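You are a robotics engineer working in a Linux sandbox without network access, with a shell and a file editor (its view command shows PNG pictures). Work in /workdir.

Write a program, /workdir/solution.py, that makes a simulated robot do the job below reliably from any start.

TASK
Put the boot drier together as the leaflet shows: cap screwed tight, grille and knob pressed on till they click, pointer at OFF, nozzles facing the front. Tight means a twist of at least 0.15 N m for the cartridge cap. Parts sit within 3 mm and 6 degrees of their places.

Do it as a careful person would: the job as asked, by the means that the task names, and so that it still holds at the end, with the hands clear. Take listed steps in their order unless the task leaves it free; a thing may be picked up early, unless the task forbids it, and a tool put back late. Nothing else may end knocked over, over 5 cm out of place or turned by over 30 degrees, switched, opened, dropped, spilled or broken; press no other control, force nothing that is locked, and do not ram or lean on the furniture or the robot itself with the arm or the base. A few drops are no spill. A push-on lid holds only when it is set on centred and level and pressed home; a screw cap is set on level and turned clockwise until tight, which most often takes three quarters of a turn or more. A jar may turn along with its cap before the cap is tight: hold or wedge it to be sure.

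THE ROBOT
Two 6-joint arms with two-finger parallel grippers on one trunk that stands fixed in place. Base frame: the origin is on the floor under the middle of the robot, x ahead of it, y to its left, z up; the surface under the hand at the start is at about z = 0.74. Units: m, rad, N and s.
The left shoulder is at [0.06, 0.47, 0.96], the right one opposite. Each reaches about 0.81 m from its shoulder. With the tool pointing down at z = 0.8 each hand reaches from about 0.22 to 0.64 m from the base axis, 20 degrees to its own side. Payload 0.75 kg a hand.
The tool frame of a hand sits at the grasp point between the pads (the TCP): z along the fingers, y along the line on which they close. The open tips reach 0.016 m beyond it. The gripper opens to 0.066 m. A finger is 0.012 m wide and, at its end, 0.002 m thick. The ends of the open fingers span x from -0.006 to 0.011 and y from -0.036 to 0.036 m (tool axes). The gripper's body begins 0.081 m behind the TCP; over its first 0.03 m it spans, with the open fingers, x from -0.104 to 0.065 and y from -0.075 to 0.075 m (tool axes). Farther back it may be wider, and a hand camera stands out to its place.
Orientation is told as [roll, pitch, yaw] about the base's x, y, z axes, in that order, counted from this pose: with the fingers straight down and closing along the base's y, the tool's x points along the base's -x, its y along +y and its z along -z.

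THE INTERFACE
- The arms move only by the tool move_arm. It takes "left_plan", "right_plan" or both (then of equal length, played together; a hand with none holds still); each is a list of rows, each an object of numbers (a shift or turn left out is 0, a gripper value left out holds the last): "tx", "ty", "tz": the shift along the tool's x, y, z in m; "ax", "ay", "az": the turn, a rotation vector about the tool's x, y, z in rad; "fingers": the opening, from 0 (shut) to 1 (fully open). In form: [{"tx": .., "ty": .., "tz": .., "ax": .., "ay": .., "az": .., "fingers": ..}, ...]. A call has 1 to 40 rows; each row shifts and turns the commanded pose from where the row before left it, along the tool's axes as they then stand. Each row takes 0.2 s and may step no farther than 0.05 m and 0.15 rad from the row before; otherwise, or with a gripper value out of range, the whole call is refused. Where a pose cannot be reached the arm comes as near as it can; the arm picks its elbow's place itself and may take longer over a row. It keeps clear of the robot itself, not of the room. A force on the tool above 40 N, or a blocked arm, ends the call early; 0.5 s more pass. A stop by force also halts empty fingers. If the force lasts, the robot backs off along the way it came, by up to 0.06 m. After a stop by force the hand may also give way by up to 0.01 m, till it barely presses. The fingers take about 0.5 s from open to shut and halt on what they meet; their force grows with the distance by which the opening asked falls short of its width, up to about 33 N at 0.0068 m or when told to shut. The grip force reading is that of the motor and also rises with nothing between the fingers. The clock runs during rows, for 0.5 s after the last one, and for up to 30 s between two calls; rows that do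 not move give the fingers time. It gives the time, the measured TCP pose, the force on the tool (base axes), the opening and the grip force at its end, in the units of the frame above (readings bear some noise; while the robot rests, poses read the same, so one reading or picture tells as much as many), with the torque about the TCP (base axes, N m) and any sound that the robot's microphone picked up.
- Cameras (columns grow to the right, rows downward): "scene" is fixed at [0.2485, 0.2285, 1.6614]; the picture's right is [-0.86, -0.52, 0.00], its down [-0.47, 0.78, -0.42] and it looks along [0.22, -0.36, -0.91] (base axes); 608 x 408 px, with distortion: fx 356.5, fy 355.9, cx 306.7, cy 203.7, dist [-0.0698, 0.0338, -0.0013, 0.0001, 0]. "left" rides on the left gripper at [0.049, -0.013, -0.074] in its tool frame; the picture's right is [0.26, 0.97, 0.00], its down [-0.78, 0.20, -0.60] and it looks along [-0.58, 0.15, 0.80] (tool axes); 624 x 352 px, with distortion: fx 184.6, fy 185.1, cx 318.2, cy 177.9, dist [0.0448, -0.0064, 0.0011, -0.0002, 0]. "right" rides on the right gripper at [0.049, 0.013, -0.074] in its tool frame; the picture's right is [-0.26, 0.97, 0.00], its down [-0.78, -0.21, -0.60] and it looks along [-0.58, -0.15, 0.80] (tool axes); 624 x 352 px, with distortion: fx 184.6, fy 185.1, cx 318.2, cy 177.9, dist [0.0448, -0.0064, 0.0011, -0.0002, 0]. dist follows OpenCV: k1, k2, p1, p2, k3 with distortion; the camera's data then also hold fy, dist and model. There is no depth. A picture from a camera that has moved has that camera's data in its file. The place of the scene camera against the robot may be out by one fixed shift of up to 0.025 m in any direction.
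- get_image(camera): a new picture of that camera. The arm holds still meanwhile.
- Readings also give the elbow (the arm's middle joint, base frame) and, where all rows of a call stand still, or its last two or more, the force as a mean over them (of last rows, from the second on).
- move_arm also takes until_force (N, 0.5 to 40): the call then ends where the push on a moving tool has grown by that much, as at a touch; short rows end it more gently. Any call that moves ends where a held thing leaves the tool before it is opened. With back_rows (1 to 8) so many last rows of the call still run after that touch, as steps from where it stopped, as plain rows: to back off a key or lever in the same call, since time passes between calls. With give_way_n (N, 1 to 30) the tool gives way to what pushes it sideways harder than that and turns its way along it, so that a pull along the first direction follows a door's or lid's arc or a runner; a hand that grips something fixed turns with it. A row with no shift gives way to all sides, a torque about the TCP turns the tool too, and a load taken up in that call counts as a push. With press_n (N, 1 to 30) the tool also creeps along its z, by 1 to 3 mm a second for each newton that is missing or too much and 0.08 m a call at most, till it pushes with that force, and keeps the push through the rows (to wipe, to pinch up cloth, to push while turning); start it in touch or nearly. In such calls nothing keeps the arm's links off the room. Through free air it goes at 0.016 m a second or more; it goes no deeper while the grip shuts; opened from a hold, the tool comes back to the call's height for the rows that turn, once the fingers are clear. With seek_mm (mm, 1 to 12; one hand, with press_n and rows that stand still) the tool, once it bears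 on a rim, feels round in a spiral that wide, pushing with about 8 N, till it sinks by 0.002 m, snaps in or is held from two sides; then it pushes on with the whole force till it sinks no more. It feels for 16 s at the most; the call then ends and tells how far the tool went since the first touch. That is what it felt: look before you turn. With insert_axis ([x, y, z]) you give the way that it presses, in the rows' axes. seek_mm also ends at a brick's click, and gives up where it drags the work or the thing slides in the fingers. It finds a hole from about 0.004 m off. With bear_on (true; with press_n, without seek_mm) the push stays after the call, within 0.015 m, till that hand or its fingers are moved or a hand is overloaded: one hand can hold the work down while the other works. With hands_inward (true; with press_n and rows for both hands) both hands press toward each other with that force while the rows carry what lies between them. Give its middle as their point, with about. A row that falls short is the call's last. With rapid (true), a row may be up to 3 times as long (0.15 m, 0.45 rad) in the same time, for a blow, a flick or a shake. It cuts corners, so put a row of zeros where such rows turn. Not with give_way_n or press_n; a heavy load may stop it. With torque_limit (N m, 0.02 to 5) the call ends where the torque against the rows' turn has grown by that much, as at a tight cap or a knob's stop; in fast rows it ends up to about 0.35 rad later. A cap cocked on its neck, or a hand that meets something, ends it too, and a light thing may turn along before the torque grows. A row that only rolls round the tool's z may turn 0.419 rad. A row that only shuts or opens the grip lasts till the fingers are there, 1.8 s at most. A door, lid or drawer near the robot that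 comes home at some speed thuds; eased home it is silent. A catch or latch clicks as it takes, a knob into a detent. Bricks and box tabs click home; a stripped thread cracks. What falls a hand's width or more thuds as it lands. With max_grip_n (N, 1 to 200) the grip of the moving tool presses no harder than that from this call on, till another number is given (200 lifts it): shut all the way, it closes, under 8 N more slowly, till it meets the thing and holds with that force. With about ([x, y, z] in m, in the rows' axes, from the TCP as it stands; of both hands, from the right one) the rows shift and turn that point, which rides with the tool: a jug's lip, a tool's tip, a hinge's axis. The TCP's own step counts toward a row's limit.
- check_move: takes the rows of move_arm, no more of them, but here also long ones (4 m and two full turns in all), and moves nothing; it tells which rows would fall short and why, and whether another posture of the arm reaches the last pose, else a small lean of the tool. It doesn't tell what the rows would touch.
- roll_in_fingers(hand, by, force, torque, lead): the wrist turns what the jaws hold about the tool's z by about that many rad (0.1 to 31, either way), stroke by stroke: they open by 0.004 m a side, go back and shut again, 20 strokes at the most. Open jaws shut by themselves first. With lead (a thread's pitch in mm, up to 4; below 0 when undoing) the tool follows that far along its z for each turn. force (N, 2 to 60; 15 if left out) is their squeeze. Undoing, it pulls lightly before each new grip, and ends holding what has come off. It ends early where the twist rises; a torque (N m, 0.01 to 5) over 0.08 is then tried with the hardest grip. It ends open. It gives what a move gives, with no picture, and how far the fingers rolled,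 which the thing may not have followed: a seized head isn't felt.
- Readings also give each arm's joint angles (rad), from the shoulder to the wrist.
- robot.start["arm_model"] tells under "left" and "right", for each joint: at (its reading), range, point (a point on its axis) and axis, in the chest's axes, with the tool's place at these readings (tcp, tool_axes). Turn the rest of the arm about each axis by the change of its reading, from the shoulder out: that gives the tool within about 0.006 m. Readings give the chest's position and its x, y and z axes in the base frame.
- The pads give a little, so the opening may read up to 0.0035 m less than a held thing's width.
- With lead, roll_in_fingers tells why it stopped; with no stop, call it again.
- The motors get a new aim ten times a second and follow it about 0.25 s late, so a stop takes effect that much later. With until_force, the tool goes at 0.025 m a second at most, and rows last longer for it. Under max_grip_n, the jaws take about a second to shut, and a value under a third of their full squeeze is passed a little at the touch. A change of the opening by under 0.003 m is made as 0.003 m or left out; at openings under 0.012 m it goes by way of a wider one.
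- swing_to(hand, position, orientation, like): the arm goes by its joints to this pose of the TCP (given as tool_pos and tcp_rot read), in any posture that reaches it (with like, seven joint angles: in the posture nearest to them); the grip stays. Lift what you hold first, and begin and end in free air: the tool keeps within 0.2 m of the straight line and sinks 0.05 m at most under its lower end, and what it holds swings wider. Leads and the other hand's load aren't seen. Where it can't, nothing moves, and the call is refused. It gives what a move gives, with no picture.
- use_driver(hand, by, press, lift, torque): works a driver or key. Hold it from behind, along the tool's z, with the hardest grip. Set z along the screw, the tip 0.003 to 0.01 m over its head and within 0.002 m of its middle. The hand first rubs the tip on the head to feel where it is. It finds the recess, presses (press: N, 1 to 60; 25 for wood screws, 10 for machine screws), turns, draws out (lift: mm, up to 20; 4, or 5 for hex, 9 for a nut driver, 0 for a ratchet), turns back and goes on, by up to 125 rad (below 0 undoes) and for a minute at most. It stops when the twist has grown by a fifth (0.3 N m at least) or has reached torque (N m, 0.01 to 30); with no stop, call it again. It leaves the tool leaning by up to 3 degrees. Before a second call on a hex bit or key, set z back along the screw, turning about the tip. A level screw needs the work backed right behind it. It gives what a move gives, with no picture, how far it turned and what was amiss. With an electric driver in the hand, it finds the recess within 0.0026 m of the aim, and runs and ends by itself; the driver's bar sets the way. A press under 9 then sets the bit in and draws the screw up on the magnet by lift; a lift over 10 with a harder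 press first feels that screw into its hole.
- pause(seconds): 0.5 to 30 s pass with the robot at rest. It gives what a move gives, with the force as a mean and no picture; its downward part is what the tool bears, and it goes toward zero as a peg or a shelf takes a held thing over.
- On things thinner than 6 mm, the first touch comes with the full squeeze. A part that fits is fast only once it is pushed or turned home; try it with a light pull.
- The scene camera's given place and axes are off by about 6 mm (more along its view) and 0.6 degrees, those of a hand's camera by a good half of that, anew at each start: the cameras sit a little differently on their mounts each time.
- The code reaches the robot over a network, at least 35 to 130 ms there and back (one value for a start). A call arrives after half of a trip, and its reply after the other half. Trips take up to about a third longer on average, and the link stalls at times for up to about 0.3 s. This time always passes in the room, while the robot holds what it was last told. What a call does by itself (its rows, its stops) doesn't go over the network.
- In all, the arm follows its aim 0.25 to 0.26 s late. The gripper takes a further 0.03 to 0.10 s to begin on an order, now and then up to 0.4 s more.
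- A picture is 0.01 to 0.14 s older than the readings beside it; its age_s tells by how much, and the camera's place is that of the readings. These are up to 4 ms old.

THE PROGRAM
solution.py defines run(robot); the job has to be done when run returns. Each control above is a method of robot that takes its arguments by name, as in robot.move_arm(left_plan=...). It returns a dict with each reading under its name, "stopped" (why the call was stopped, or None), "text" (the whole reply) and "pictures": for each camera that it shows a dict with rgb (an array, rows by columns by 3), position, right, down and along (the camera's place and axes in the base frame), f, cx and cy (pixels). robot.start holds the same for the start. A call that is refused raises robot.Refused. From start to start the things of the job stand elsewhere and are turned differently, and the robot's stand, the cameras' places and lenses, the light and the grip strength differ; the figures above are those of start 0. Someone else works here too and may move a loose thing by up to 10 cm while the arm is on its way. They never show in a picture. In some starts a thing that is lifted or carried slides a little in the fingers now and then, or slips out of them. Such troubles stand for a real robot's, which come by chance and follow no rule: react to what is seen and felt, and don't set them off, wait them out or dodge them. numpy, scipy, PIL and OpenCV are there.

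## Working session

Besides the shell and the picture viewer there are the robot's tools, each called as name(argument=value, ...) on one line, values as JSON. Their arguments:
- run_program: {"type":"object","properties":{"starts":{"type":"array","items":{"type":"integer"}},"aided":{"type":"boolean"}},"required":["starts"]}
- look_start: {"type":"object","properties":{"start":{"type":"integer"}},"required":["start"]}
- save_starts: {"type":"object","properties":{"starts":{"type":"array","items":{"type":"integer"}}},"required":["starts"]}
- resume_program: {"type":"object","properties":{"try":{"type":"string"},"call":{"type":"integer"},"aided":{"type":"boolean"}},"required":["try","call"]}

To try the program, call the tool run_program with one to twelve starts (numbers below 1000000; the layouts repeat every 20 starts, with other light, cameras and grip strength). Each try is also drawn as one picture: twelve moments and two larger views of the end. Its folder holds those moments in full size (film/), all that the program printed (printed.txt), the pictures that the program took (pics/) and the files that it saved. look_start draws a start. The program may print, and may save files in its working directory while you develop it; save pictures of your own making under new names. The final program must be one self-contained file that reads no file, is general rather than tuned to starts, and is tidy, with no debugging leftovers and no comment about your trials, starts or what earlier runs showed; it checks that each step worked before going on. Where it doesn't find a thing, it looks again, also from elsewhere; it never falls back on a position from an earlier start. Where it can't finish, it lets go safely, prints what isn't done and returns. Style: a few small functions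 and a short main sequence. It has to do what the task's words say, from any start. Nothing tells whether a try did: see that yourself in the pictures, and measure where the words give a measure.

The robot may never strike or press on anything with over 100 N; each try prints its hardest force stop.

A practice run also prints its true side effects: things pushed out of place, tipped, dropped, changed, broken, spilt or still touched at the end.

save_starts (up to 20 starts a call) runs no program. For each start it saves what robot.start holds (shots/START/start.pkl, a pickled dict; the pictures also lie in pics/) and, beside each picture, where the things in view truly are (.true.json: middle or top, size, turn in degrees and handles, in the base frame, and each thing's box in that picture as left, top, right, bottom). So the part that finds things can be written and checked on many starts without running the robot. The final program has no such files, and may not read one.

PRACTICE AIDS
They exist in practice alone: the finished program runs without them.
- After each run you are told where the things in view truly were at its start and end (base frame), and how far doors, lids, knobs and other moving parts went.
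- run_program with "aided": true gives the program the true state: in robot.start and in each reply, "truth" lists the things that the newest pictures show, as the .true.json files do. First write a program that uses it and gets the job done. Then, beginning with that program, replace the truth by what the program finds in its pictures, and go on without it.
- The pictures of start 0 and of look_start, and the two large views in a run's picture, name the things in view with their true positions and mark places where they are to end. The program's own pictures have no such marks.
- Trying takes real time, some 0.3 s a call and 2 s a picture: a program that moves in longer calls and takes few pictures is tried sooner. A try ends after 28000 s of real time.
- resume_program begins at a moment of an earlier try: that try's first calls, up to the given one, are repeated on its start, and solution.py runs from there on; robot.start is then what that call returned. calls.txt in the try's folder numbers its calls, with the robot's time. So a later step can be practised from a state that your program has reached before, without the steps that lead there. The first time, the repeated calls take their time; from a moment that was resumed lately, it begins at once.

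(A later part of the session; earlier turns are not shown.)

```bash
cd /workdir && ls && wc -l src/*.py && cat dev.py && cat src/a_geo.py src/b_shapes.py
```

```text
b1.py
b2.py
b3.py
cal0.py
cal1.pkl
dev.py
e1.py
e2.py
e3.py
e4.py
e5.py
e6.py
e7.py
e8.py
e9.py
f1.py
f2.py
f3.py
fit.py
geo.py
k1.py
k2.py
k3.py
k4.py
kin.py
lib0.py
masks0.pkl
mount.pkl
p1.py
p2.py
pics
plot.py
pm.py
res0.pkl
res1.pkl
res2.pkl
runs
sheet.py
shots
solution.py
src
start0
t1.py
t10.py
t11.py
t2.py
t3.py
t4.py
t5.py
t6.py
t7.py
t8.py
t9.py
truth.py
v
views0.pkl
   81 src/a_geo.py
  114 src/b_shapes.py
  164 src/c_view.py
   42 src/d_kin.py
  108 src/e_arm.py
   80 src/f_parts.py
  205 src/g_plan.py
   67 src/h_find.py
  861 total
import pickle,time,sys,glob,json,os
MODS=['a_geo','b_shapes','c_view','d_kin','e_arm','f_parts','g_plan','h_find','i_job']
def load(g,n=99):
    for m in MODS[:n]:
        if os.path.exists(f'/workdir/src/{m}.py'): exec(compile(open(f'/workdir/src/{m}.py').read(),f'/workdir/src/{m}.py','exec'),g)
    g['np'].set_printoptions(precision=4,suppress=True,linewidth=170)
def build(n,extra):
    s=''.join(open(f'/workdir/src/{m}.py').read()+'\n' for m in MODS[:n])
    for e in extra: s+='\n'+open('/workdir/'+e).read()
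    open('/workdir/solution.py','w').write(s)
if __name__=='__main__': build(int(sys.argv[1]),sys.argv[2:])
"""Puts the boot drier together as its leaflet shows.

All places are in the drier's own frame as it stands at the start: x to its right, y to its
back, z up from the bench. Each arm is calibrated against the drier with its hand camera, and
every part is located by fitting a shape to the edges in that camera's pictures.
"""
import itertools

import cv2
import numpy as np
from scipy.optimize import least_squares
from scipy.spatial.transform import Rotation

MM = 0.001
DEG = np.pi / 180
UP = np.array([0.0, 0.0, 1.0])


class Trouble(Exception):
    """A step did not work out."""


# ---------------------------------------------------------------- poses

def rot(axis, angle):
    """Rotation matrix about axis 0, 1 or 2."""
    i, j = (axis + 1) % 3, (axis + 2) % 3
    R = np.eye(3)
    R[i, i] = R[j, j] = np.cos(angle)
    R[j, i] = np.sin(angle)
    R[i, j] = -R[j, i]
    return R


def pose(p=(0, 0, 0), R=np.eye(3)):
    T = np.eye(4)
    T[:3, :3], T[:3, 3] = R, p
    return T


def flat(x, y, yaw=0.0, z=0.0):
    return pose((x, y, z), rot(2, yaw))


def inv(T):
    return pose(-T[:3, :3].T @ T[:3, 3], T[:3, :3].T)


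def apply(T, points):
    return np.asarray(points) @ T[:3, :3].T + T[:3, 3]


def twist(x):
    """Pose from a shift and a rotation vector."""
    return pose(x[:3], Rotation.from_rotvec(x[3:]).as_matrix())


def untwist(T):
    return np.r_[T[:3, 3], Rotation.from_matrix(T[:3, :3]).as_rotvec()]


def raised(T, height):
    return pose(UP * height) @ T


def yaw_of(T):
    return np.arctan2(T[1, 0], T[0, 0])


def lattice(*axes):
    return np.stack(np.meshgrid(*axes, indexing="ij"), -1).reshape(-1, len(axes))


def span(reach, step):
    n = int(round(reach / step))
    return np.arange(-n, n + 1) * step


def norm(v):
    return np.linalg.norm(v, axis=-1)


# ---------------------------------------------------------------- shapes (drawn in mm)

NEVER, OUTLINE, RIDGE, VALLEY = range(4)  # when an edge shows in a picture
TOP = 61 * MM  # height of the drier's deck


def oblong(w, d, z, r=0, at=(0, 0)):
    """Ring of points round a rectangle with corners of radius r."""
    points = []
    for k, (sx, sy) in enumerate([(1, 1), (-1, 1), (-1, -1), (1, -1)]):
        for a in (k + np.linspace(0, 1, 4 if r else 1)) * np.pi / 2:
            points.append((at[0] + sx * (w / 2 - r) + r * np.cos(a),
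                           at[1] + sy * (d / 2 - r) + r * np.sin(a), z))
    return np.array(points)


def circle(r, z, at=(0, 0), n=24):
    a = np.arange(n) * 2 * np.pi / n
    return np.c_[at[0] + r * np.cos(a), at[1] + r * np.sin(a), np.full(n, z)]


def slanted(w, r, back, front):
    """Oblong ring whose back and front sides lie at the given (y, z)."""
    along = np.subtract(back, front)
    ring = oblong(w, norm(along), 0, r)
    return np.c_[ring[:, 0], np.add(back, front) / 2 + ring[:, 1:2] * along / norm(along)]


def skin(rings, kinds, closed=True):
    """Edges and triangles of the surface through the rings; kinds tells how each ring shows."""
    here = np.array(rings, float) * MM
    nxt = np.roll(here, -1, 1)
    face = np.cross(nxt[1:] - here[:-1], here[1:] - nxt[:-1])
    face /= norm(face)[..., None] + 1e-15
    m, n = here.shape[:2]
    edges, triangles = [], []
    for i, j in itertools.product(range(m), range(n)):
        edges.append((here[i, j], nxt[i, j], face[max(i - 1, 0), j], face[min(i, m - 2), j], kinds[i]))
        if i < m - 1:
            a, b = face[i, j - 1], face[i, j]
            kind = OUTLINE if a @ b > 0.6 else VALLEY if a @ (nxt[i, j] - here[i, j]) > 0 else RIDGE
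            edges.append((here[i, j], here[i + 1, j], a, b, kind))
            triangles += [(here[i, j], nxt[i, j], nxt[i + 1, j]), (here[i, j], nxt[i + 1, j], here[i + 1, j])]
    if closed:
        triangles += [(r[0], r[j], r[j + 1]) for r in (here[0], here[-1]) for j in range(1, n - 1)]
    return edges, triangles


def mark(points, closed=True):
    """A line that shows on a surface."""
    p = np.array(points, float) * MM
    return [(p[j], p[(j + 1) % len(p)], UP, UP, RIDGE) for j in range(len(p) - (not closed))], []


class Shape:
    def __init__(self, *pieces):
        edges = [e for piece in pieces for e in piece[0] if e[4] != NEVER]
        self.a, self.b, self.face_a, self.face_b, self.kind = map(np.array, zip(*edges))
        self.triangles = np.array([t for piece in pieces for t in piece[1]]).reshape(-1, 3, 3)


def pit(w, d, depth, at, floor=VALLEY):
    return skin([oblong(w, d, 61, at=at), oblong(w, d, 61 - depth, at=at)], [RIDGE, floor], False)


def brace_ring(x):
    inner, outer = (44, 30), (54, 40)
    return skin([oblong(*outer, 0, 4, (x, 0)), oblong(*outer, 14, 4, (x, 0)),
                 oblong(*inner, 14, 0.1, (x, 0)), oblong(*inner, 0, 0.1, (x, 0))], [RIDGE] * 4, False)


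def finger_marks(opening):
    """The fingers' sharp edges, in the tool frame."""
    def on(side, x, z, thick=0.0):
        return x, side * (opening / MM / 2 + 0.24 + 0.0963 * (16 - z) + thick), z
    lines = [[(-26.05, -50), (-2.5, 16.65), (7.01, 16.65)], [(-17.85, -55), (1.23, -1.29), (9.0, -40)],
             [(7.01, 16.65, 3.08), (16.83, -30, 17.33)]]
    return Shape(*[mark([on(s, *p) for p in line], False) for s in (1, -1) for line in lines])


def finger_hulls(opening):
    """Triangles round both fingers with a little margin, in the tool frame."""
    cuts = [(18, -3.7, 8, -0.8, 4), (-30, -20, 18, 3.7, 23), (-42, -24, 29, 4.8, 33), (-68, -29, 35, 7, 40)]
    half = opening / MM / 2
    return Shape(*[skin([oblong(x1 - x0, y1 - y0, z, at=((x0 + x1) / 2, s * (half + (y0 + y1) / 2)))
                         for z, x0, x1, y0, y1 in cuts], [RIDGE] * 4) for s in (1, -1)]).triangles


NECK, SHAFT = (-97, -40), (97, -43.3)
BASE = Shape(
    skin([oblong(270, 160, 6, 12), oblong(270, 160, 61, 12)], [NEVER, RIDGE], False),
    pit(51.3, 37.2, 28, (80, 40.1), NEVER), pit(51.3, 37.2, 28, (-80, 40.1), NEVER),
    pit(57.2, 43.2, 9.5, (0, 40.1)), pit(101.8, 51.8, 6.2, (0, -40)),
    skin([circle(16, 61, NECK), circle(16, 70.8, NECK), circle(13, 70.8, NECK)], [NEVER, RIDGE, RIDGE], False),
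    skin([circle(2.9, 61, SHAFT, 12), circle(2.9, 71, SHAFT, 12)], [NEVER, RIDGE]))
FILTER = Shape(skin([oblong(56, 42, 0), oblong(56, 42, 18)], [RIDGE, RIDGE]), mark(oblong(51.6, 38.4, 20)))
GRILLE = Shape(skin([oblong(65, 51, 0, 3.3), oblong(65, 51, 15.3, 3.3)], [RIDGE, RIDGE]),
               *[mark(oblong(3.1, 33.6, 15.3, at=(7 * k, 0))) for k in range(-3, 4)])
CARTRIDGE = Shape(skin([circle(12.4, 0), circle(12.4, 50)], [RIDGE, RIDGE]))
CAP = Shape(skin([circle(20.8, 0), circle(20.8, 27)], [RIDGE, RIDGE]))
CATCHER = Shape(skin([oblong(99.6, 49.8, 0, 3.4), oblong(99.6, 49.8, 18, 3.4), oblong(94.4, 44.6, 18, 2),
                      oblong(94.4, 44.6, 3, 2)], [RIDGE, RIDGE, RIDGE, VALLEY]))
KNOB = Shape(skin([circle(15, 0), circle(15, 3), circle(14, 3.5), circle(14, 20)], [RIDGE, OUTLINE, NEVER, RIDGE]),
             mark([(3.3, 0, 20), (0, 14, 20), (-3.3, 0, 20)]))
DUCT = Shape(skin([oblong(50, 36, 0, 3.2), oblong(50, 36, 125, 3.2)], [RIDGE, RIDGE]),
             skin([oblong(42, 28, 125), oblong(42, 28, 159), oblong(37.2, 23.2, 159)], [VALLEY, RIDGE, RIDGE]))
BRACE = Shape(brace_ring(80), brace_ring(-80), skin([oblong(110, 22, 1), oblong(110, 22, 14)], [RIDGE, RIDGE]))
NOZZLE = Shape(skin([oblong(49.5, 35, 0, 2), oblong(49.5, 35, 22, 2)], [RIDGE, NEVER]),
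               skin([slanted(49.5, 7, (17.5, 22), (-17.5, 22)), slanted(48.5, 7, (16.2, 36), (-17.3, 28)),
                     slanted(45, 7, (10.8, 50), (-17, 34)), slanted(43.5, 7, (1, 61.4), (-18.5, 40)),
                     slanted(42.2, 7, (-14.1, 69.2), (-23, 45.3))], [NEVER] + [OUTLINE] * 3 + [RIDGE]),
               mark(slanted(37.7, 5.5, (-14.9, 67.1), (-22.2, 47.4))))
```

```bash
cd /workdir && cat src/c_view.py src/d_kin.py
```

```text
# ---------------------------------------------------------------- seeing

NO_TRIANGLES = np.zeros((0, 3, 3))


def hidden(eye, points, triangles):
    """Which points lie behind any of the triangles, seen from the eye."""
    rays = points - eye
    a, b, c = (triangles[:, k] - eye for k in range(3))
    volume = np.einsum("ij,ij->i", a, np.cross(b, c))
    u, v, w = (rays @ (np.cross(p, q) * np.sign(volume)[:, None]).T for p, q in ((a, b), (b, c), (c, a)))
    total = u + v + w
    within = np.minimum(np.minimum(u, v), w) > 1e-5 * total
    return (within & (np.abs(volume) < total * (1 - 1.2 * MM / norm(rays))[:, None])).any(1)


def trust(contrast):
    return np.clip((contrast - 0.04) / 0.2, 0, 1)


class View:
    """A hand camera's picture, with the camera's pose and what the fingers hide."""

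    def __init__(self, picture, camera, fingers=NO_TRIANGLES):
        self.picture, self.camera, self.fingers = picture, camera, fingers
        self.rgb = np.asarray(picture["rgb"], np.float32)
        self.image = cv2.GaussianBlur(np.sqrt(self.rgb + 8), (0, 0), 0.6)
        self.size = np.array(self.rgb.shape[1::-1])
        self.focal = np.array([picture["f"], picture.get("fy", picture["f"])])
        self.centre = np.array([picture["cx"], picture["cy"]])
        self.distortion = np.array(picture.get("dist", np.zeros(5)), float)
        self.maps = {}

    def pixels(self, points):
        p = apply(inv(self.camera), points)
        xy = p[..., :2] / np.maximum(p[..., 2:], 1e-4)
        x, y = xy[..., 0], xy[..., 1]
        k1, k2, p1, p2, k3 = self.distortion
        r2 = np.minimum(x * x + y * y, 4.5)
        gain = 1 + r2 * (k1 + r2 * (k2 + r2 * k3))
        return np.stack([x * gain + 2 * p1 * x * y + p2 * (r2 + 2 * x * x),
                         y * gain + 2 * p2 * x * y + p1 * (r2 + 2 * y * y)], -1) * self.focal + self.centre

    def sees(self, points, screens=NO_TRIANGLES):
        """Which points are in the picture and behind neither a finger nor a screen."""
        uv = self.pixels(points)
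        seen = (uv > 3).all(-1) & (uv < self.size - 4).all(-1)
        screens = np.concatenate([screens, apply(self.camera, self.fingers)])
        seen[seen] = ~hidden(self.camera[:3, 3], points[seen], screens)
        return seen

    def lookup(self, image, points, layer=None):
        """The image's values where the points fall; its border stands for all outside."""
        uv = np.clip(np.rint(self.pixels(points)), 0, self.size - 1).astype(int)
        return image[uv[..., 1], uv[..., 0]] if layer is None else image[layer, uv[..., 1], uv[..., 0]]

    def clear(self):
        """Map that is 1 where the picture shows the room, and 0 on the fingers and its border."""
        if "clear" not in self.maps:
            w, h = self.size // 4
            uv = (lattice(np.arange(h), np.arange(w))[:, None, ::-1] + 0.5) * 4
            lens = np.array([[self.focal[0], 0, self.centre[0]], [0, self.focal[1], self.centre[1]], [0, 0, 1]])
            rays = np.c_[cv2.undistortPoints(uv, lens, self.distortion)[:, 0], np.ones(w * h)]
            free = (~hidden(np.zeros(3), rays, self.fingers)).reshape(h, w).astype(np.float32)
            free = cv2.resize(free, tuple(map(int, self.size)), interpolation=cv2.INTER_NEAREST)
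            free[[0, -1]] = free[:, [0, -1]] = 0
            self.maps["clear"] = free
        return self.maps["clear"]

    def edge_maps(self, blur):
        """For eight directions, how much each pixel looks like an edge that runs that way."""
        if blur not in self.maps:
            gx, gy = (cv2.Sobel(self.image, cv2.CV_32F, k, 1 - k) / 8 for k in (1, 0))
            xx, xy, yy = (gx * gx).mean(2), (gx * gy).mean(2), (gy * gy).mean(2)
            strength, angle = trust(np.sqrt(xx + yy)) * self.clear(), np.arctan2(2 * xy, xx - yy) / 2
            layers = [(strength * np.cos(angle - k * np.pi / 8) ** 8).astype(np.float32) for k in range(8)]
            self.maps[blur] = self.clear() * np.array(
                [cv2.GaussianBlur(m, (0, 0), blur) - cv2.GaussianBlur(m, (0, 0), 10) for m in layers])
        return self.maps[blur]

    def edge_points(self, shape, T, screens=NO_TRIANGLES, step=2.5, cull=True):
        """Points on the shape's edges that show, in its own frame, and their normals in the picture."""
        to_eye = apply(inv(T), self.camera[:3, 3]) - (shape.a + shape.b) / 2
        one, other = ((face * to_eye).sum(1) > 0 for face in (shape.face_a, shape.face_b))
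        shows = np.where(shape.kind == VALLEY, one & other, (shape.kind == RIDGE) | (one != other))
        a, along = shape.a[shows], (shape.b - shape.a)[shows]
        count = np.minimum(norm(self.pixels(apply(T, a + along)) - self.pixels(apply(T, a))), 400) / step
        ends = np.r_[0, np.cumsum(count)]
        marks = np.arange(0.5, ends[-1])
        k = np.searchsorted(ends, marks) - 1
        points, along = a[k] + along[k] * ((marks - ends[k]) / count[k])[:, None], along[k]
        placed, own = apply(T, points), apply(T, shape.triangles)
        keep = (self.sees(placed, np.concatenate([screens, own])) if cull
                else ~hidden(self.camera[:3, 3], placed, own))
        points, along = points[keep], along[keep]
        tangent = self.pixels(apply(T, points + 1e-3 * along)) - self.pixels(apply(T, points))
        return points, tangent[:, ::-1] * [-1, 1] / (norm(tangent)[:, None] + 1e-12)

    def edges_near(self, uv, normal, reach):
        """Distance along each normal to the likeliest edge within reach, and that edge's weight."""
        s = np.arange(-reach - 1, reach + 1.01, 0.5)
        profile = 0
        for aside in (-1.2, 0, 1.2):
            at = uv[:, None] + normal[:, None] * s[:, None] + aside * (normal[:, None, ::-1] * [1, -1])
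            profile += cv2.remap(self.image, at.astype(np.float32), None, cv2.INTER_CUBIC,
                                 borderMode=cv2.BORDER_REPLICATE) / 3
        slope = np.sqrt(((profile[:, 2:] - profile[:, :-2]) ** 2).mean(2))
        left, mid, right, s = slope[:, :-2], slope[:, 1:-1], slope[:, 2:], s[2:-2]
        merit = ((mid >= left) & (mid > right)) * np.sqrt(mid) * np.exp(-0.5 * (s / (0.7 * reach)) ** 2)
        best, found = (np.arange(len(uv)), merit.argmax(1)), merit.max(1) > 0
        nudge = 0.25 * (left - right)[best] / np.minimum((left - 2 * mid + right)[best], -1e-9)
        return (s[best[1]] + nudge) * found, trust(mid[best]) * found


class Fit:
    """A shape's pose fitted to a view, from a first guess.

    slack is how far the pose may plausibly lie from the expected one: three shifts and three
    turns along the axes of the frame pivot (given in the shape's frame).
    """

    def __init__(self, view, shape, guess, slack, screens=NO_TRIANGLES, reaches=(4, 3, 2, 2),
                 pivot=np.eye(4), expected=None):
        home = (guess if expected is None else expected) @ pivot
        frame, prior = guess @ pivot, 1 / np.square(slack)
        self.pose, self.score, self.count, self.weight = guess, 0.0, 0, np.zeros((6, 6))
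        for reach in reaches:
            points, normal = view.edge_points(shape, frame @ inv(pivot), screens)
            if len(points) < 12:
                return
            points = apply(inv(pivot), points)
            uv = view.pixels(apply(frame, points))
            distance, weight = view.edges_near(uv, normal, reach)
            moved = [view.pixels(apply(frame @ twist(x), points)) for x in np.eye(6) * 1e-5]
            slopes = ((moved - uv) * normal).sum(2).T / 1e-5
            off, step = untwist(inv(home) @ frame), np.zeros(6)
            for _ in range(5):
                w = weight / (1 + ((distance - slopes @ step) / (0.3 * reach)) ** 2) ** 2
                information = slopes.T @ (w[:, None] * slopes)
                step = np.linalg.solve(information + np.diag(prior), slopes.T @ (w * distance) - prior * off)
            frame = frame @ twist(step)
        self.pose, self.count, self.weight = frame @ inv(pivot), len(points), information
        self.score = float((weight * np.exp(-0.5 * ((distance - slopes @ step) / 0.6) ** 2)).mean())


def likely_poses(view, shape, guesses, shifts, screens=NO_TRIANGLES, keep=4, blur=1.5, cull=True):
    """The guesses, each shifted in every given way, that best match the picture's edges."""
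    ranked = []
    for T in guesses:
        points, normal = view.edge_points(shape, T, screens, 4, cull)
        way = np.rint(np.arctan2(normal[:, 1], normal[:, 0]) * 8 / np.pi).astype(int) % 8
        merit = view.lookup(view.edge_maps(blur), apply(T, points) + shifts[:, None], way).sum(1)
        for _ in range(2):
            shift = shifts[merit.argmax()]
            ranked.append((merit.max(), pose(shift) @ T))
            merit[norm(shifts - shift) < 3.5 * MM] = -np.inf
    return [T for _, T in sorted(ranked, key=lambda r: -r[0])[:keep]]


def best_fit(view, shape, guesses, slack, screens=NO_TRIANGLES, **options):
    fits = [Fit(view, shape, T, slack, screens, **options) for T in guesses]
    return max(fits, key=lambda fit: fit.score * fit.count ** 0.5)


# ---------------------------------------------------------------- an arm's joints

LIMITS = np.array([[-3.05, -1.81, 0.04, -3.05, 0.0, -3.05], [3.05, 1.22, 3.1, 3.05, 2.19, 3.05]])
UPPER, CRANK, FORE, HAND = 0.30584, 0.1958, 0.3, 0.1998  # link lengths; the upper arm is cranked
FLANGE = rot(1, np.pi / 2)


def forward(q):
    """Pose of the tool in the shoulder's frame."""
    fore = rot(2, q[0]) @ rot(1, q[1] + q[2] - np.pi / 2)
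    R = fore @ rot(0, q[3]) @ rot(1, q[4]) @ rot(0, q[5]) @ FLANGE
    return pose(elbow_at(q) + FORE * fore[:, 0] + HAND * R[:, 2], R)


def elbow_at(q):
    return UPPER * (rot(2, q[0]) @ rot(1, q[1] + CRANK))[:, 2]


def inverse(T):
    """Joint angles for a tool pose in the shoulder's frame; the arm is straight if it is too far."""
    wrist = T[:3, 3] - HAND * T[:3, 2]
    bend = np.arccos(np.clip((wrist @ wrist - UPPER ** 2 - FORE ** 2) / (2 * UPPER * FORE), -1, 1))
    waist = np.arctan2(wrist[1], wrist[0])
    upper = np.arctan2(norm(wrist[:2]), wrist[2]) - np.arctan2(FORE * np.sin(bend), UPPER + FORE * np.cos(bend))
    R = (rot(2, waist) @ rot(1, upper + bend - np.pi / 2)).T @ T[:3, :3] @ FLANGE.T
    return np.array([waist, upper - CRANK, bend + CRANK, np.arctan2(R[1, 0], -R[2, 0]),
                     np.arccos(np.clip(R[0, 0], -1, 1)), np.arctan2(R[0, 1], R[0, 2])])


def rows_through(poses):
    """Rows for move_arm that lead from the first of the poses through the others."""
    return [dict(zip(("tx", "ty", "tz", "ax", "ay", "az"), untwist(inv(a) @ b).tolist()))
            for a, b in zip(poses, poses[1:])]


def between(qa, qb, step, turn):
    """Joint angles on the way from qa to qb, the tool moving about step and turn at most each time."""
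    poses = [forward(q) for q in np.linspace(qa, qb, 5)]
    moves = np.array([untwist(inv(a) @ b) for a, b in zip(poses, poses[1:])])
    count = 4 * max(norm(moves[:, :3]).max() / step, norm(moves[:, 3:]).max() / turn)
    return list(np.linspace(qa, qb, int(count) + 2)[1:])
```

```bash
cd /workdir && cat src/e_arm.py src/f_parts.py
```

```text
# ---------------------------------------------------------------- an arm

BENCH = 0.74
WIDE = 66 * MM  # the jaws' full opening
DOWN = np.diag([-1.0, 1.0, -1.0])
PLAY = np.array([5, 31, 13, 5, 6.5, 6]) * 1e-3  # how far each joint's aim can move before friction yields


def camera_pose(picture):
    axes = np.array([picture["right"], picture["down"], picture["along"]]).T
    return pose(picture["position"], Rotation.from_matrix(axes).as_matrix())


class Arm:
    """One arm: its calibration, its hand camera, and moves that make up for the joints' friction."""

    def __init__(self, robot, hand):
        start = robot.start
        self.robot, self.hand, self.side = robot, hand, 1 if hand == "left" else -1
        self.shoulder = pose(np.add(start["arm_model"][hand]["point"][1], start["chest position"]))
        self.note(start)
        self.aim, self.lead, self.way = self.q, np.zeros(6), np.zeros(6)
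        self.mount, self.offsets, self.tweak = raised(self.shoulder, -BENCH), np.zeros(6), np.eye(4)
        self.eye = inv(self.shoulder @ forward(self.q)) @ camera_pose(start["pictures"][hand])
        self.locate_eye(start["pictures"][hand])

    def note(self, reply):
        R = Rotation.from_euler("xyz", reply[self.hand + "_tcp_rot"]).as_matrix() @ DOWN
        self.q = inverse(inv(self.shoulder) @ pose(reply[self.hand + "_tool_pos"], R))
        self.opening, self.reply = reply[self.hand + "_opening"], reply

    def tool(self, q=None):
        return self.mount @ forward((self.q if q is None else q) + self.offsets) @ self.tweak

    def joints(self, T):
        return inverse(inv(self.mount) @ T @ inv(self.tweak)) - self.offsets

    def picture(self):
        return self.robot.get_image(camera=self.hand)["pictures"][self.hand]

    def view(self, picture, q=None):
        return View(picture, self.tool(q) @ self.eye, apply(inv(self.eye), finger_hulls(self.opening)))

    def look(self):
        return self.view(self.picture())

    def locate_eye(self, picture):
        """Finds where the camera really sits on the hand, from the fingers in its picture."""
        view, marks, told = View(picture, np.eye(4)), finger_marks(self.opening), inv(self.eye)
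        guesses = likely_poses(view, marks, [told], lattice(*[span(9 * MM, 0.9 * MM)] * 3), blur=1.0)
        fit = best_fit(view, marks, guesses, [4 * MM] * 3 + [0.3 * DEG] * 3, expected=told, pivot=self.eye)
        if fit.score > 0.6:
            self.eye = inv(fit.pose)

    def calibrate(self, sightings):
        """Fits the arm's errors to sightings of the drier: (joint angles, camera pose, weight)."""
        spread = np.array([0.04] * 6 + [1, 1, 0.006, 0.008, 0.008, 1] + [0.0015] * 3 + [0.004] * 3)
        level = flat(*self.mount[:2, 3], yaw_of(self.mount), self.shoulder[2, 3] - BENCH)
        noise = np.diag([0.4 * MM] * 3 + [0.0015] * 3) ** 2
        roots = [np.linalg.cholesky(np.linalg.inv(np.linalg.inv(w + np.eye(6)) + noise)).T for _, _, w in sightings]

        def misfit(x):
            self.offsets, self.mount, self.tweak = x[:6], level @ twist(x[6:12]), twist(x[12:])
            return np.concatenate([x / spread] + [root @ untwist(self.tool(q) @ self.eye @ inv(camera))
                                                  for (q, camera, _), root in zip(sightings, roots)])
        misfit(least_squares(misfit, np.zeros(18), loss="soft_l1", f_scale=2, x_scale=spread.clip(0, 0.05)).x)

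    def send(self, rows, **options):
        """Plays the rows; tells why they were stopped, if they were."""
        for k in range(0, len(rows), 40):
            self.note(self.robot.move_arm(**{self.hand + "_plan": rows[k:k + 40]}, **options))
            if self.reply["stopped"]:
                return self.reply["stopped"]

    def follow(self, path, step=35 * MM, **options):
        """Goes through the joint angles of the path, each joint's aim leading by its play."""
        aims, q, lag, way = [self.aim], self.q, self.aim - self.q, self.way
        for goal in path:
            moves = np.abs(goal - q) > 0.8e-3
            way = np.where(moves, np.sign(goal - q), way)
            lag = np.where(moves, self.lead + way * PLAY / 2, lag)
            if np.abs(q + lag - aims[-1]).max() > 3e-3:
                aims += between(aims[-1], q + lag, 35 * MM, 0.12)
            before, q = q, np.where(moves, goal, q)
            aims += between(aims[-1], q + lag, step, min(0.12, 6 * step))
        stopped = self.send(rows_through([forward(aim) for aim in aims + aims[-1:]]), **options)
        self.way = way
        if stopped or np.abs(aims[-1] - self.q - lag).max() > 0.08:
            self.lost_aim()
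            return stopped
        self.aim, stuck = aims[-1], np.abs(self.q - before) < 0.8e-3
        self.lead = np.where(moves, self.aim - self.q - way * PLAY * np.where(stuck, 0.35, 0.5), self.lead)

    def lost_aim(self):
        """After the robot has changed the aim by itself: take it to lie where it mostly does."""
        self.lead = np.zeros(6)
        self.aim = self.q + self.way * PLAY / 2

    def line(self, T, step=8 * MM, **options):
        """Moves the tool straight to T."""
        here = self.tool()
        x = untwist(inv(here) @ T)
        parts = int(norm(x[:3]) / max(step, 8 * MM)) + 1
        return self.follow([self.joints(here @ twist(x * (k + 1) / parts)) for k in range(parts)], step, **options)

    def jaws(self, opening):
        self.send([{"fingers": float(np.clip(opening / WIDE, 0, 1))}, {"tz": 0.0}])

# ---------------------------------------------------------------- the parts and their places (mm)

ROUND = 24  # turns at which a round part is tried


class Part:
    """A part: its looks, its place on the drier, how it can be held, and where it is now.

    place is x, y and the height of its foot; it meets its neighbour depth above that. It looks
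    the same at so many turns. A grip is: the direction in which the jaws close (degrees from the
    part's y), the width there, the fingertips' height, and how far off centre they may be.
    """

    def __init__(self, name, shape, colour, size, place, depth, turns, grips):
        self.name, self.shape, self.colour, self.turns, self.grips = name, shape, colour, turns, grips
        self.size, self.place, self.depth = np.array(size) * MM, pose(np.array(place) * MM), depth * MM
        self.pose, self.found, self.fitted = None, None, False
        steps = [np.linspace(-s / 2, s / 2, int(s / 0.02) + 2) for s in self.size]
        self.corners = lattice(*steps) + UP * self.size[2] / 2


def all_round(width, height):
    return [(angle, width, height, 0) for angle in range(0, 180, 360 // ROUND)]


def parts_in_order():
    ducts = [Part("air duct", DUCT, "pale", (50, 36, 159), (x, 40.1, 32), 29, 2,
                  [(0, 28, 140, 0), (90, 42, 140, 0), (0, 36, 110, 0), (90, 50, 110, 0)]) for x in (-80, 80)]
    nozzles = [Part("shoe nozzle", NOZZLE, "orange", (50, 44, 69), (x, 40.1, 171), 20, 1, [(90, 49.5, 12, 0)])
               for x in (-80, 80)]
    return [
        Part("filter", FILTER, "blue", (56, 42, 20), (0, 40.1, 51.5), 9.5, 2, [(0, 42, 14, 12), (90, 56, 14, 0)]),
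        Part("grille", GRILLE, "pale", (65, 51, 15), (0, 40.1, 61), 10.5, 2, [(0, 51, 7, 15)]),
        Part("cartridge", CARTRIDGE, "green", (25, 25, 50), (*NECK, 35), 36, ROUND, all_round(25, 38)),
        Part("cap", CAP, "green", (42, 42, 27), (*NECK, 61), 24, ROUND, all_round(42, 12)),
        Part("drip catcher", CATCHER, "pale", (100, 50, 18), (0, -40, 55), 6, 2, [(0, 50, 11, 25)]),
        Part("knob", KNOB, "orange", (30, 30, 20), (*SHAFT, 61), 10, 1, all_round(28, 10)),
        *ducts,
        Part("brace", BRACE, "dark", (214, 40, 14), (0, 40.1, 157), 34, 2, [(0, 22, 7, 30)]),
        *nozzles]


def block(T, size, foot=(0, 0, 0)):
    """A box of that size, standing on the point foot of the frame T."""
    return inv(T @ pose(np.add(foot, UP * size[2] / 2))), np.divide(size, 2)


class Scene:
    """Where everything is believed to be."""

    def __init__(self):
        self.drier, self.leaflet, self.parts = np.eye(4), flat(0, 0.13), parts_in_order()
        self.surveyed = False

    def others(self, *without):
        return [part for part in self.parts if part.pose is not None and part not in without]

    def blocks(self, *without):
        """Boxes to keep clear of. Beside the work area, unknown things are allowed for."""
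        here = np.eye(4)
        boxes = [block(here, (3, 3, 1), (0, 0, -1)),
                 block(here, (2, 3, 0.03), (-1.33, 0, 0)), block(here, (2, 3, 0.13), (-1.40, 0, 0)),
                 block(here, (2, 3, 0.025), (1.35, 0, 0)), block(here, (3, 1, 0.5), (0, 0.86, 0)),
                 block(self.drier, (0.27, 0.16, TOP)),
                 block(self.drier, (0.028, 0.028, 0.071), np.r_[NECK, 0] * MM),
                 block(self.drier, (0.006, 0.006, 0.071), np.r_[SHAFT, 0] * MM),
                 block(self.leaflet @ pose(R=rot(0, -20 * DEG)), (0.42, 0.1, 0.297), (0, 0.05, 0))]
        boxes += [block(part.pose, part.size) for part in self.others(*without)]
        if not self.surveyed:
            boxes.append(block(here, (3, 3, 0.165)))
        return tuple(map(np.array, zip(*boxes)))

    def screens(self, *without, drier=True):
        """Triangles that may hide things from a camera."""
        return np.concatenate([apply(self.drier, DECK) if drier else NO_TRIANGLES] + [
            apply(part.pose, part.shape.triangles) for part in self.others(*without)])


DECK = Shape(skin([oblong(268, 158, 0, 12), oblong(268, 158, 60, 12)], [RIDGE] * 2)).triangles
```

```bash
cd /workdir && cat src/g_plan.py src/h_find.py
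```

```text
# ---------------------------------------------------------------- planning

TIP = np.array([2.0, 0, 13]) * MM  # where the fingers pinch, in the tool frame
LEANS = np.array([0, 8, -8, 15, -15, 22, -22, 28, -28, 35, -35, 42, 50]) * DEG  # positive: the camera's side is low
REACH = 0.582  # of the wrist from the shoulder, on the way
STANDOFF = 70 * MM
NO_POINTS = np.zeros((0, 3))


def cloud(*cuts):
    """Points on a solid that is given by its cuts (z, x0, x1, y0, y1), in mm."""
    points = []
    for a, b in zip(cuts, cuts[1:]):
        for z, x0, x1, y0, y1 in np.linspace(a, b, int(abs(b[0] - a[0]) / 12) + 2):
            layer = lattice(*(np.linspace(u, v, int((v - u) / 12) + 2) for u, v in ((x0, x1), (y0, y1))), [z])
            points.append(layer[np.isin(layer[:, 0], (x0, x1)) | np.isin(layer[:, 1], (y0, y1)) | (z == cuts[0][0])])
    return np.concatenate(points) * MM


FINGER = cloud((16.7, -2.5, 7, 0, 3), (-30, -19, 17, 5, 17.5), (-55, -28, 21, 7, 22), (-77, -20, 14, 7, 26))
BODY = np.concatenate([
    cloud((-77, -26, 13, -75, 75), (-106, -26, 13, -75, 75)),
    cloud((-94, -92, -80, -22, 22), (-118, -104, -26, -22, 22), (-140, -80, -60, -22, 22)),
    cloud((-71, 48, 58, -24, 24), (-84, 14, 66, -24, 24), (-96, 14, 58, -24, 24)),
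    cloud((-115, -28, 22, -20, 20), (-150, -32, 32, -32, 32), (-215, -36, 36, -36, 36))])


def gaps(points, blocks):
    """Each point's distance to the nearest of the boxes."""
    frames, halves = blocks
    middle = points.mean(0)
    near = norm(np.maximum(np.abs(frames[:, :3] @ np.r_[middle, 1]) - halves, 0)) < norm(points - middle).max() + 0.04
    beyond = np.abs(frames[near, :3, :3] @ points.T + frames[near, :3, 3:]) - halves[near, :, None]
    distance = np.sqrt((np.maximum(beyond, 0) ** 2).sum(1)) + np.minimum(beyond.max(1), 0)
    return distance.min(0, initial=0.04)


def room(arm, q, blocks, opening, load=NO_POINTS):
    """How far the hand with its forearm, and the fingers with their load, are from the boxes."""
    T, finger = arm.tool(q), FINGER + [0, opening / 2, 0]
    forearm = np.linspace(apply(T, -UP * HAND), apply(arm.mount, elbow_at(q)), 10)
    return (min(gaps(apply(T, BODY), blocks).min(), gaps(forearm, (blocks[0], blocks[1] + 0.035)).min()),
            gaps(apply(T, np.concatenate([finger, finger * [1, -1, 1], load])), blocks).min())


def strain(q):
    """How awkward a posture is."""
    if q[2] < 0.6 or q[4] < 0.35 or abs(q[3]) > 1.4 or (q < LIMITS[0] + 0.08).any() or (q > LIMITS[1] - 0.08).any():
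        return np.inf
    return 0.6 * max(0.0, (0.95 - q[2]) / 0.35) ** 2 + max(0.0, 0.8 - q[4]) + 0.3 * max(0.0, abs(q[5]) - 2)


def backed(T, distance=STANDOFF):
    return T @ pose(-UP * distance)


def lifted(q, rise):
    """The posture with the hand higher, drawn in as far as the arm's reach needs."""
    T = forward(q)
    wrist = T[:3, 3] - HAND * T[:3, 2]
    z = min(wrist[2] + rise, 0.45)
    reach = np.clip(norm(wrist) - 0.1 * rise, REACH, REACH + 0.01)
    share = min(1.0, np.sqrt(reach ** 2 - z ** 2) / norm(wrist[:2]))
    return inverse(pose(np.r_[wrist[:2] * share, z] - wrist) @ T)


def route(arm, start, end, blocks, opening, load=NO_POINTS):
    """A path between two postures that keeps clear of the boxes, or None."""
    def corners(q):
        return apply(arm.tool(q), np.array([[0, 0, 0.015], [-0.1, 0, -0.1], [0.06, 0, -0.08]]))

    def clear(qa, qb):
        for q in between(qa, qb, 15 * MM, 0.1):
            needed = np.min([gap + 0.1 * norm(corners(q) - at).max() for gap, at in ends], 0).clip(None, 20 * MM)
            if q[4] < 0.2 or (room(arm, q, blocks, opening, load) < needed).any():
                return False
        return True

    def vias(q):
        found = [(0, q)]
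        for rise in (0.03, 0.06, 0.1, 0.15, 0.2, 0.25, 0.3):
            if clear(q, lifted(q, rise)):
                found.append((rise, lifted(q, rise)))
        return found

    ends = [(np.minimum(gap, 0.5 * gap) - 3 * MM, corners(q)) for q in (start, end)
            for gap in [np.array(room(arm, q, blocks, opening, load))]]
    if clear(start, end):
        return [end]
    pairs = sorted(itertools.product(vias(start), vias(end)), key=lambda pair: pair[0][0] + pair[1][0])
    for (_, up), (_, down) in pairs:
        if clear(up, down):
            return [up, down, end]
    for (_, up), (_, down) in pairs[::-1][:8]:
        middle = (up + down) / 2 * [1, 0, 0, 0, 0, 1] + [0, -0.4, 1.6, 0, 1.9, 0]
        if clear(up, middle) and clear(middle, down):
            return [up, middle, down, end]


class Grip:
    """A way to hold a part: the tool's pose in the part's frame."""

    def __init__(self, angle, width, height, aside, lean):
        self.angle, self.width, self.height, self.aside, self.lean = angle, width, height, aside, lean
        self.open = min(width + 16 * MM, WIDE)
        self.pose = flat(0, 0, angle * DEG) @ pose((aside, 0, height), rot(1, -lean) @ DOWN) @ pose(-TIP)
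        self.cost = (lean / 0.55) ** 2 + (aside / 0.03) ** 2 + (width > 0.055)


def grips_for(part):
    """All ways to hold the part, the plainest first."""
    itself = tuple(np.array([x]) for x in block(np.eye(4), part.size))
    grips = [Grip(angle + flip, width * MM, height * MM, most * share * MM, lean)
             for angle, width, height, most in part.grips for flip in (0, 180)
             for share in ((0, 0.5, -0.5, 1, -1) if most else (0,)) for lean in LEANS]
    return sorted((grip for grip in grips if gaps(apply(grip.pose, BODY), itself).min() > 6 * MM),
                  key=lambda grip: grip.cost)


class Carry:
    """One move of a part: which arm, how it holds it, and the part's pose at the end."""

    def __init__(self, cost=np.inf, arm=None, grip=None, goal=None):
        self.cost, self.arm, self.grip, self.goal = cost, arm, grip, goal


class Planner:
    """Finds ways to move one part among the rest."""

    def __init__(self, arms, scene, part, *ignored):
        self.arms, self.scene, self.part = arms, scene, part
        self.blocks, self.grips, self.known = scene.blocks(part, *ignored), grips_for(part), {}

    def rate(self, arm, T, opening, rise):
        """How awkward it is to take or leave the part with the tool at T."""
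        key = arm.hand, opening, rise, np.rint(T * 1e5).astype(int).tobytes()
            postures = [arm.joints(P) for P in (T, backed(T), raised(T, rise), backed(T, STANDOFF / 2))]
            cost, tight = max(map(strain, postures)), 0
            for q in postures:
                if cost < np.inf:
                    body, fingers = room(arm, q, self.blocks, opening)
                    cost = cost if body > 5 * MM and fingers > -1 * MM else np.inf
                    tight = max(tight, 1 - body / 0.03, 0.7 - fingers / 0.008 if rise < 0.03 else 0)
            self.known[key] = cost + 2 * tight ** 2

    def taking(self, arm, grip, start):
        return self.rate(arm, start @ grip.pose, grip.open, 20 * MM)

    def leaving(self, arm, grip, goal):
        """The cost of the best of the turns at which the part looks the same, and its pose."""
        turns = [goal @ flat(0, 0, 2 * np.pi * k / self.part.turns) for k in range(self.part.turns)]
        return min(((self.rate(arm, T @ grip.pose, grip.width + 8 * MM, self.part.depth + 25 * MM), T)
                    for T in turns), key=lambda pair: pair[0])

    def passable(self, carry, start):
        ends = (raised(start, 20 * MM), raised(carry.goal, self.part.depth + 25 * MM))
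        return route(carry.arm, *(carry.arm.joints(T @ carry.grip.pose) for T in ends), self.blocks,
                     carry.grip.width, apply(inv(carry.grip.pose), self.part.corners))

    def direct(self, start, goal, most=np.inf, choices=None):
        """The best single carry from start to goal that costs less than most."""
        best = Carry(most)
        for grip, arm in choices or itertools.product(self.grips, self.arms):
            cost = grip.cost + (self.taking(arm, grip, start) if grip.cost < best.cost else 0)
            if cost < best.cost:
                more, T = self.leaving(arm, grip, goal)
                if cost + more < best.cost and self.passable(Carry(0, arm, grip, T), start):
                    best = Carry(cost + more, arm, grip, T)
        return best if best.arm else Carry()

    def spots(self):
        """Free places on the bench, the roomiest first."""
        known = np.array([part.pose[:3, 3] for part in self.scene.others()] + [self.part.found])
        points = lattice(span(0.3, 0.02), np.arange(known[:, 1].min(), 0.16, 0.02), [0.0])
        frames, halves = self.blocks
        beyond = np.abs(frames[1:, :2, :3] @ points.T + frames[1:, :2, 3:]) - halves[1:, :2, None]
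        free = norm(np.maximum(beyond, 0).transpose(0, 2, 1))[halves[1:, 0] != 0.21].min(0)
        free = np.minimum(free, -apply(inv(self.scene.leaflet), points)[:, 1])
        spots = []
        while free.max() > self.part.size[1] / 2 + 15 * MM and len(spots) < 12:
            spots.append(points[free.argmax()])
            free[norm(points - spots[-1]) < 0.05] = 0
        return spots

    def best_few(self, rate):
        rated = [(grip.cost + rate(arm, grip), k, arm) for k, grip in enumerate(self.grips) for arm in self.arms]
        return [(self.grips[k], arm) for cost, k, arm in sorted(rated, key=lambda r: r[0])[:16] if cost < np.inf]

    def stopover(self, start, goal, most):
        """The first of two carries by way of a free place, if both cost less than most."""
        firsts = self.best_few(lambda arm, grip: self.taking(arm, grip, start))
        seconds = self.best_few(lambda arm, grip: self.leaving(arm, grip, goal)[0])
        best = Carry(most)
        yaws = np.arange(0, 360 / self.part.turns, 22.5) * DEG
        for spot, yaw in itertools.product(self.spots() if firsts and seconds else [], yaws):
            T = flat(*spot[:2], yaw)
            if gaps(apply(raised(T, 0.02), self.part.corners), self.blocks).min() > 12 * MM:
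                second = self.direct(T, goal, best.cost, seconds)
                first = self.direct(start, T, best.cost - second.cost, firsts) if second.arm else Carry()
                if first.arm:
                    best = Carry(first.cost + second.cost, first.arm, first.grip, first.goal)
        return best if best.arm else Carry()

# ---------------------------------------------------------------- finding the drier

LOOSE = [20 * MM] * 3 + [0.1] * 3


def facing(x, y, yaw, lean, height=0.24):
    """A tool pose at that height from which the point x, y of the bench is in good view.

    At yaw 0 the camera looks to the back; angles are in degrees.
    """
    R = rot(2, (90 + yaw) * DEG) @ rot(1, -lean * DEG) @ DOWN
    return pose(np.array([x, y, 0]) + R[:, 2] * height / R[2, 2], R)


def search_drier(view, around, reach, turn):
    """The drier's best fit within so much of a pose; None if it is not in view."""
    guesses = [around @ flat(0, 0, yaw) for yaw in span(turn, 4 * DEG)]
    shifts = lattice(span(reach, 5 * MM), span(reach, 5 * MM), span(15 * MM, 15 * MM))
    likely = likely_poses(view, BASE, guesses, shifts, keep=6, blur=2.5, cull=reach < 0.06)
    fit = best_fit(view, BASE, likely, LOOSE, reaches=(8, 6, 4, 3, 2, 2))
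    return fit if fit.score > 0.5 and fit.count > 120 else None


def first_sight(arm):
    """Looks for the drier ahead of the robot, and moves the arm's frame onto it."""
    for x, y, turn in ((0.42, 0, 12), (0.34, 0, 12), (0.5, 0, 24), (0.42, 0.12, 44), (0.42, -0.12, 44)):
        ahead = flat(x, y, -90 * DEG)
        arm.follow([arm.joints(ahead @ facing(-0.13 * arm.side, -0.01, -10 * arm.side, 5, 0.33))])
        picture = arm.picture()
        fit = search_drier(arm.view(picture), ahead, 0.13, turn * DEG)
        if fit:
            camera = inv(fit.pose) @ arm.view(picture).camera
            arm.mount = inv(flat(*fit.pose[:2, 3], yaw_of(fit.pose))) @ arm.mount
            return picture, (arm.q, camera, fit.weight)
    raise Trouble("the drier's base is not to be seen")


def tour(arm):
    """Calibrates the arm on the drier while it takes pictures of its side of the bench."""
    picture, sighting = first_sight(arm)
    shots, sightings = [(picture, arm.q)], [sighting]
    arm.calibrate(sightings)
    for x, y, yaw, lean in ((0.1, -0.1, 0, -5), (0.2, -0.05, 40, 0), (0.2, 0.03, 90, 5), (0.03, 0.13, 55, 18),
                            (0.18, 0.14, 0, 8), (0.15, 0.02, -60, -10)):
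        T = facing(-x * arm.side, y, -yaw * arm.side, lean)
        q = lifted(arm.joints(T), 0)
        arm.follow([q])
        shots.append((arm.picture(), arm.q))
        view = arm.view(*shots[-1])
        fit = search_drier(view, np.eye(4), 0.04, 4 * DEG)
        if fit:
            sightings.append((arm.q, inv(fit.pose) @ view.camera, fit.weight))
            arm.calibrate(sightings)
    sightings = []
    for picture, q in shots:
        view = arm.view(picture, q)
        fit = Fit(view, BASE, np.eye(4), LOOSE, reaches=(5, 3, 2, 2))
        if fit.score > 0.6 and fit.count > 120:
            sightings.append((q, inv(fit.pose) @ view.camera, fit.weight))
    arm.calibrate(sightings)
    arm.sightings = sightings
    return [arm.view(*shot) for shot in shots]


def park(arm):
    arm.follow([np.array([-0.25 * arm.side, -0.55, 1.75, 0, 1.85, -0.25 * arm.side])])
```

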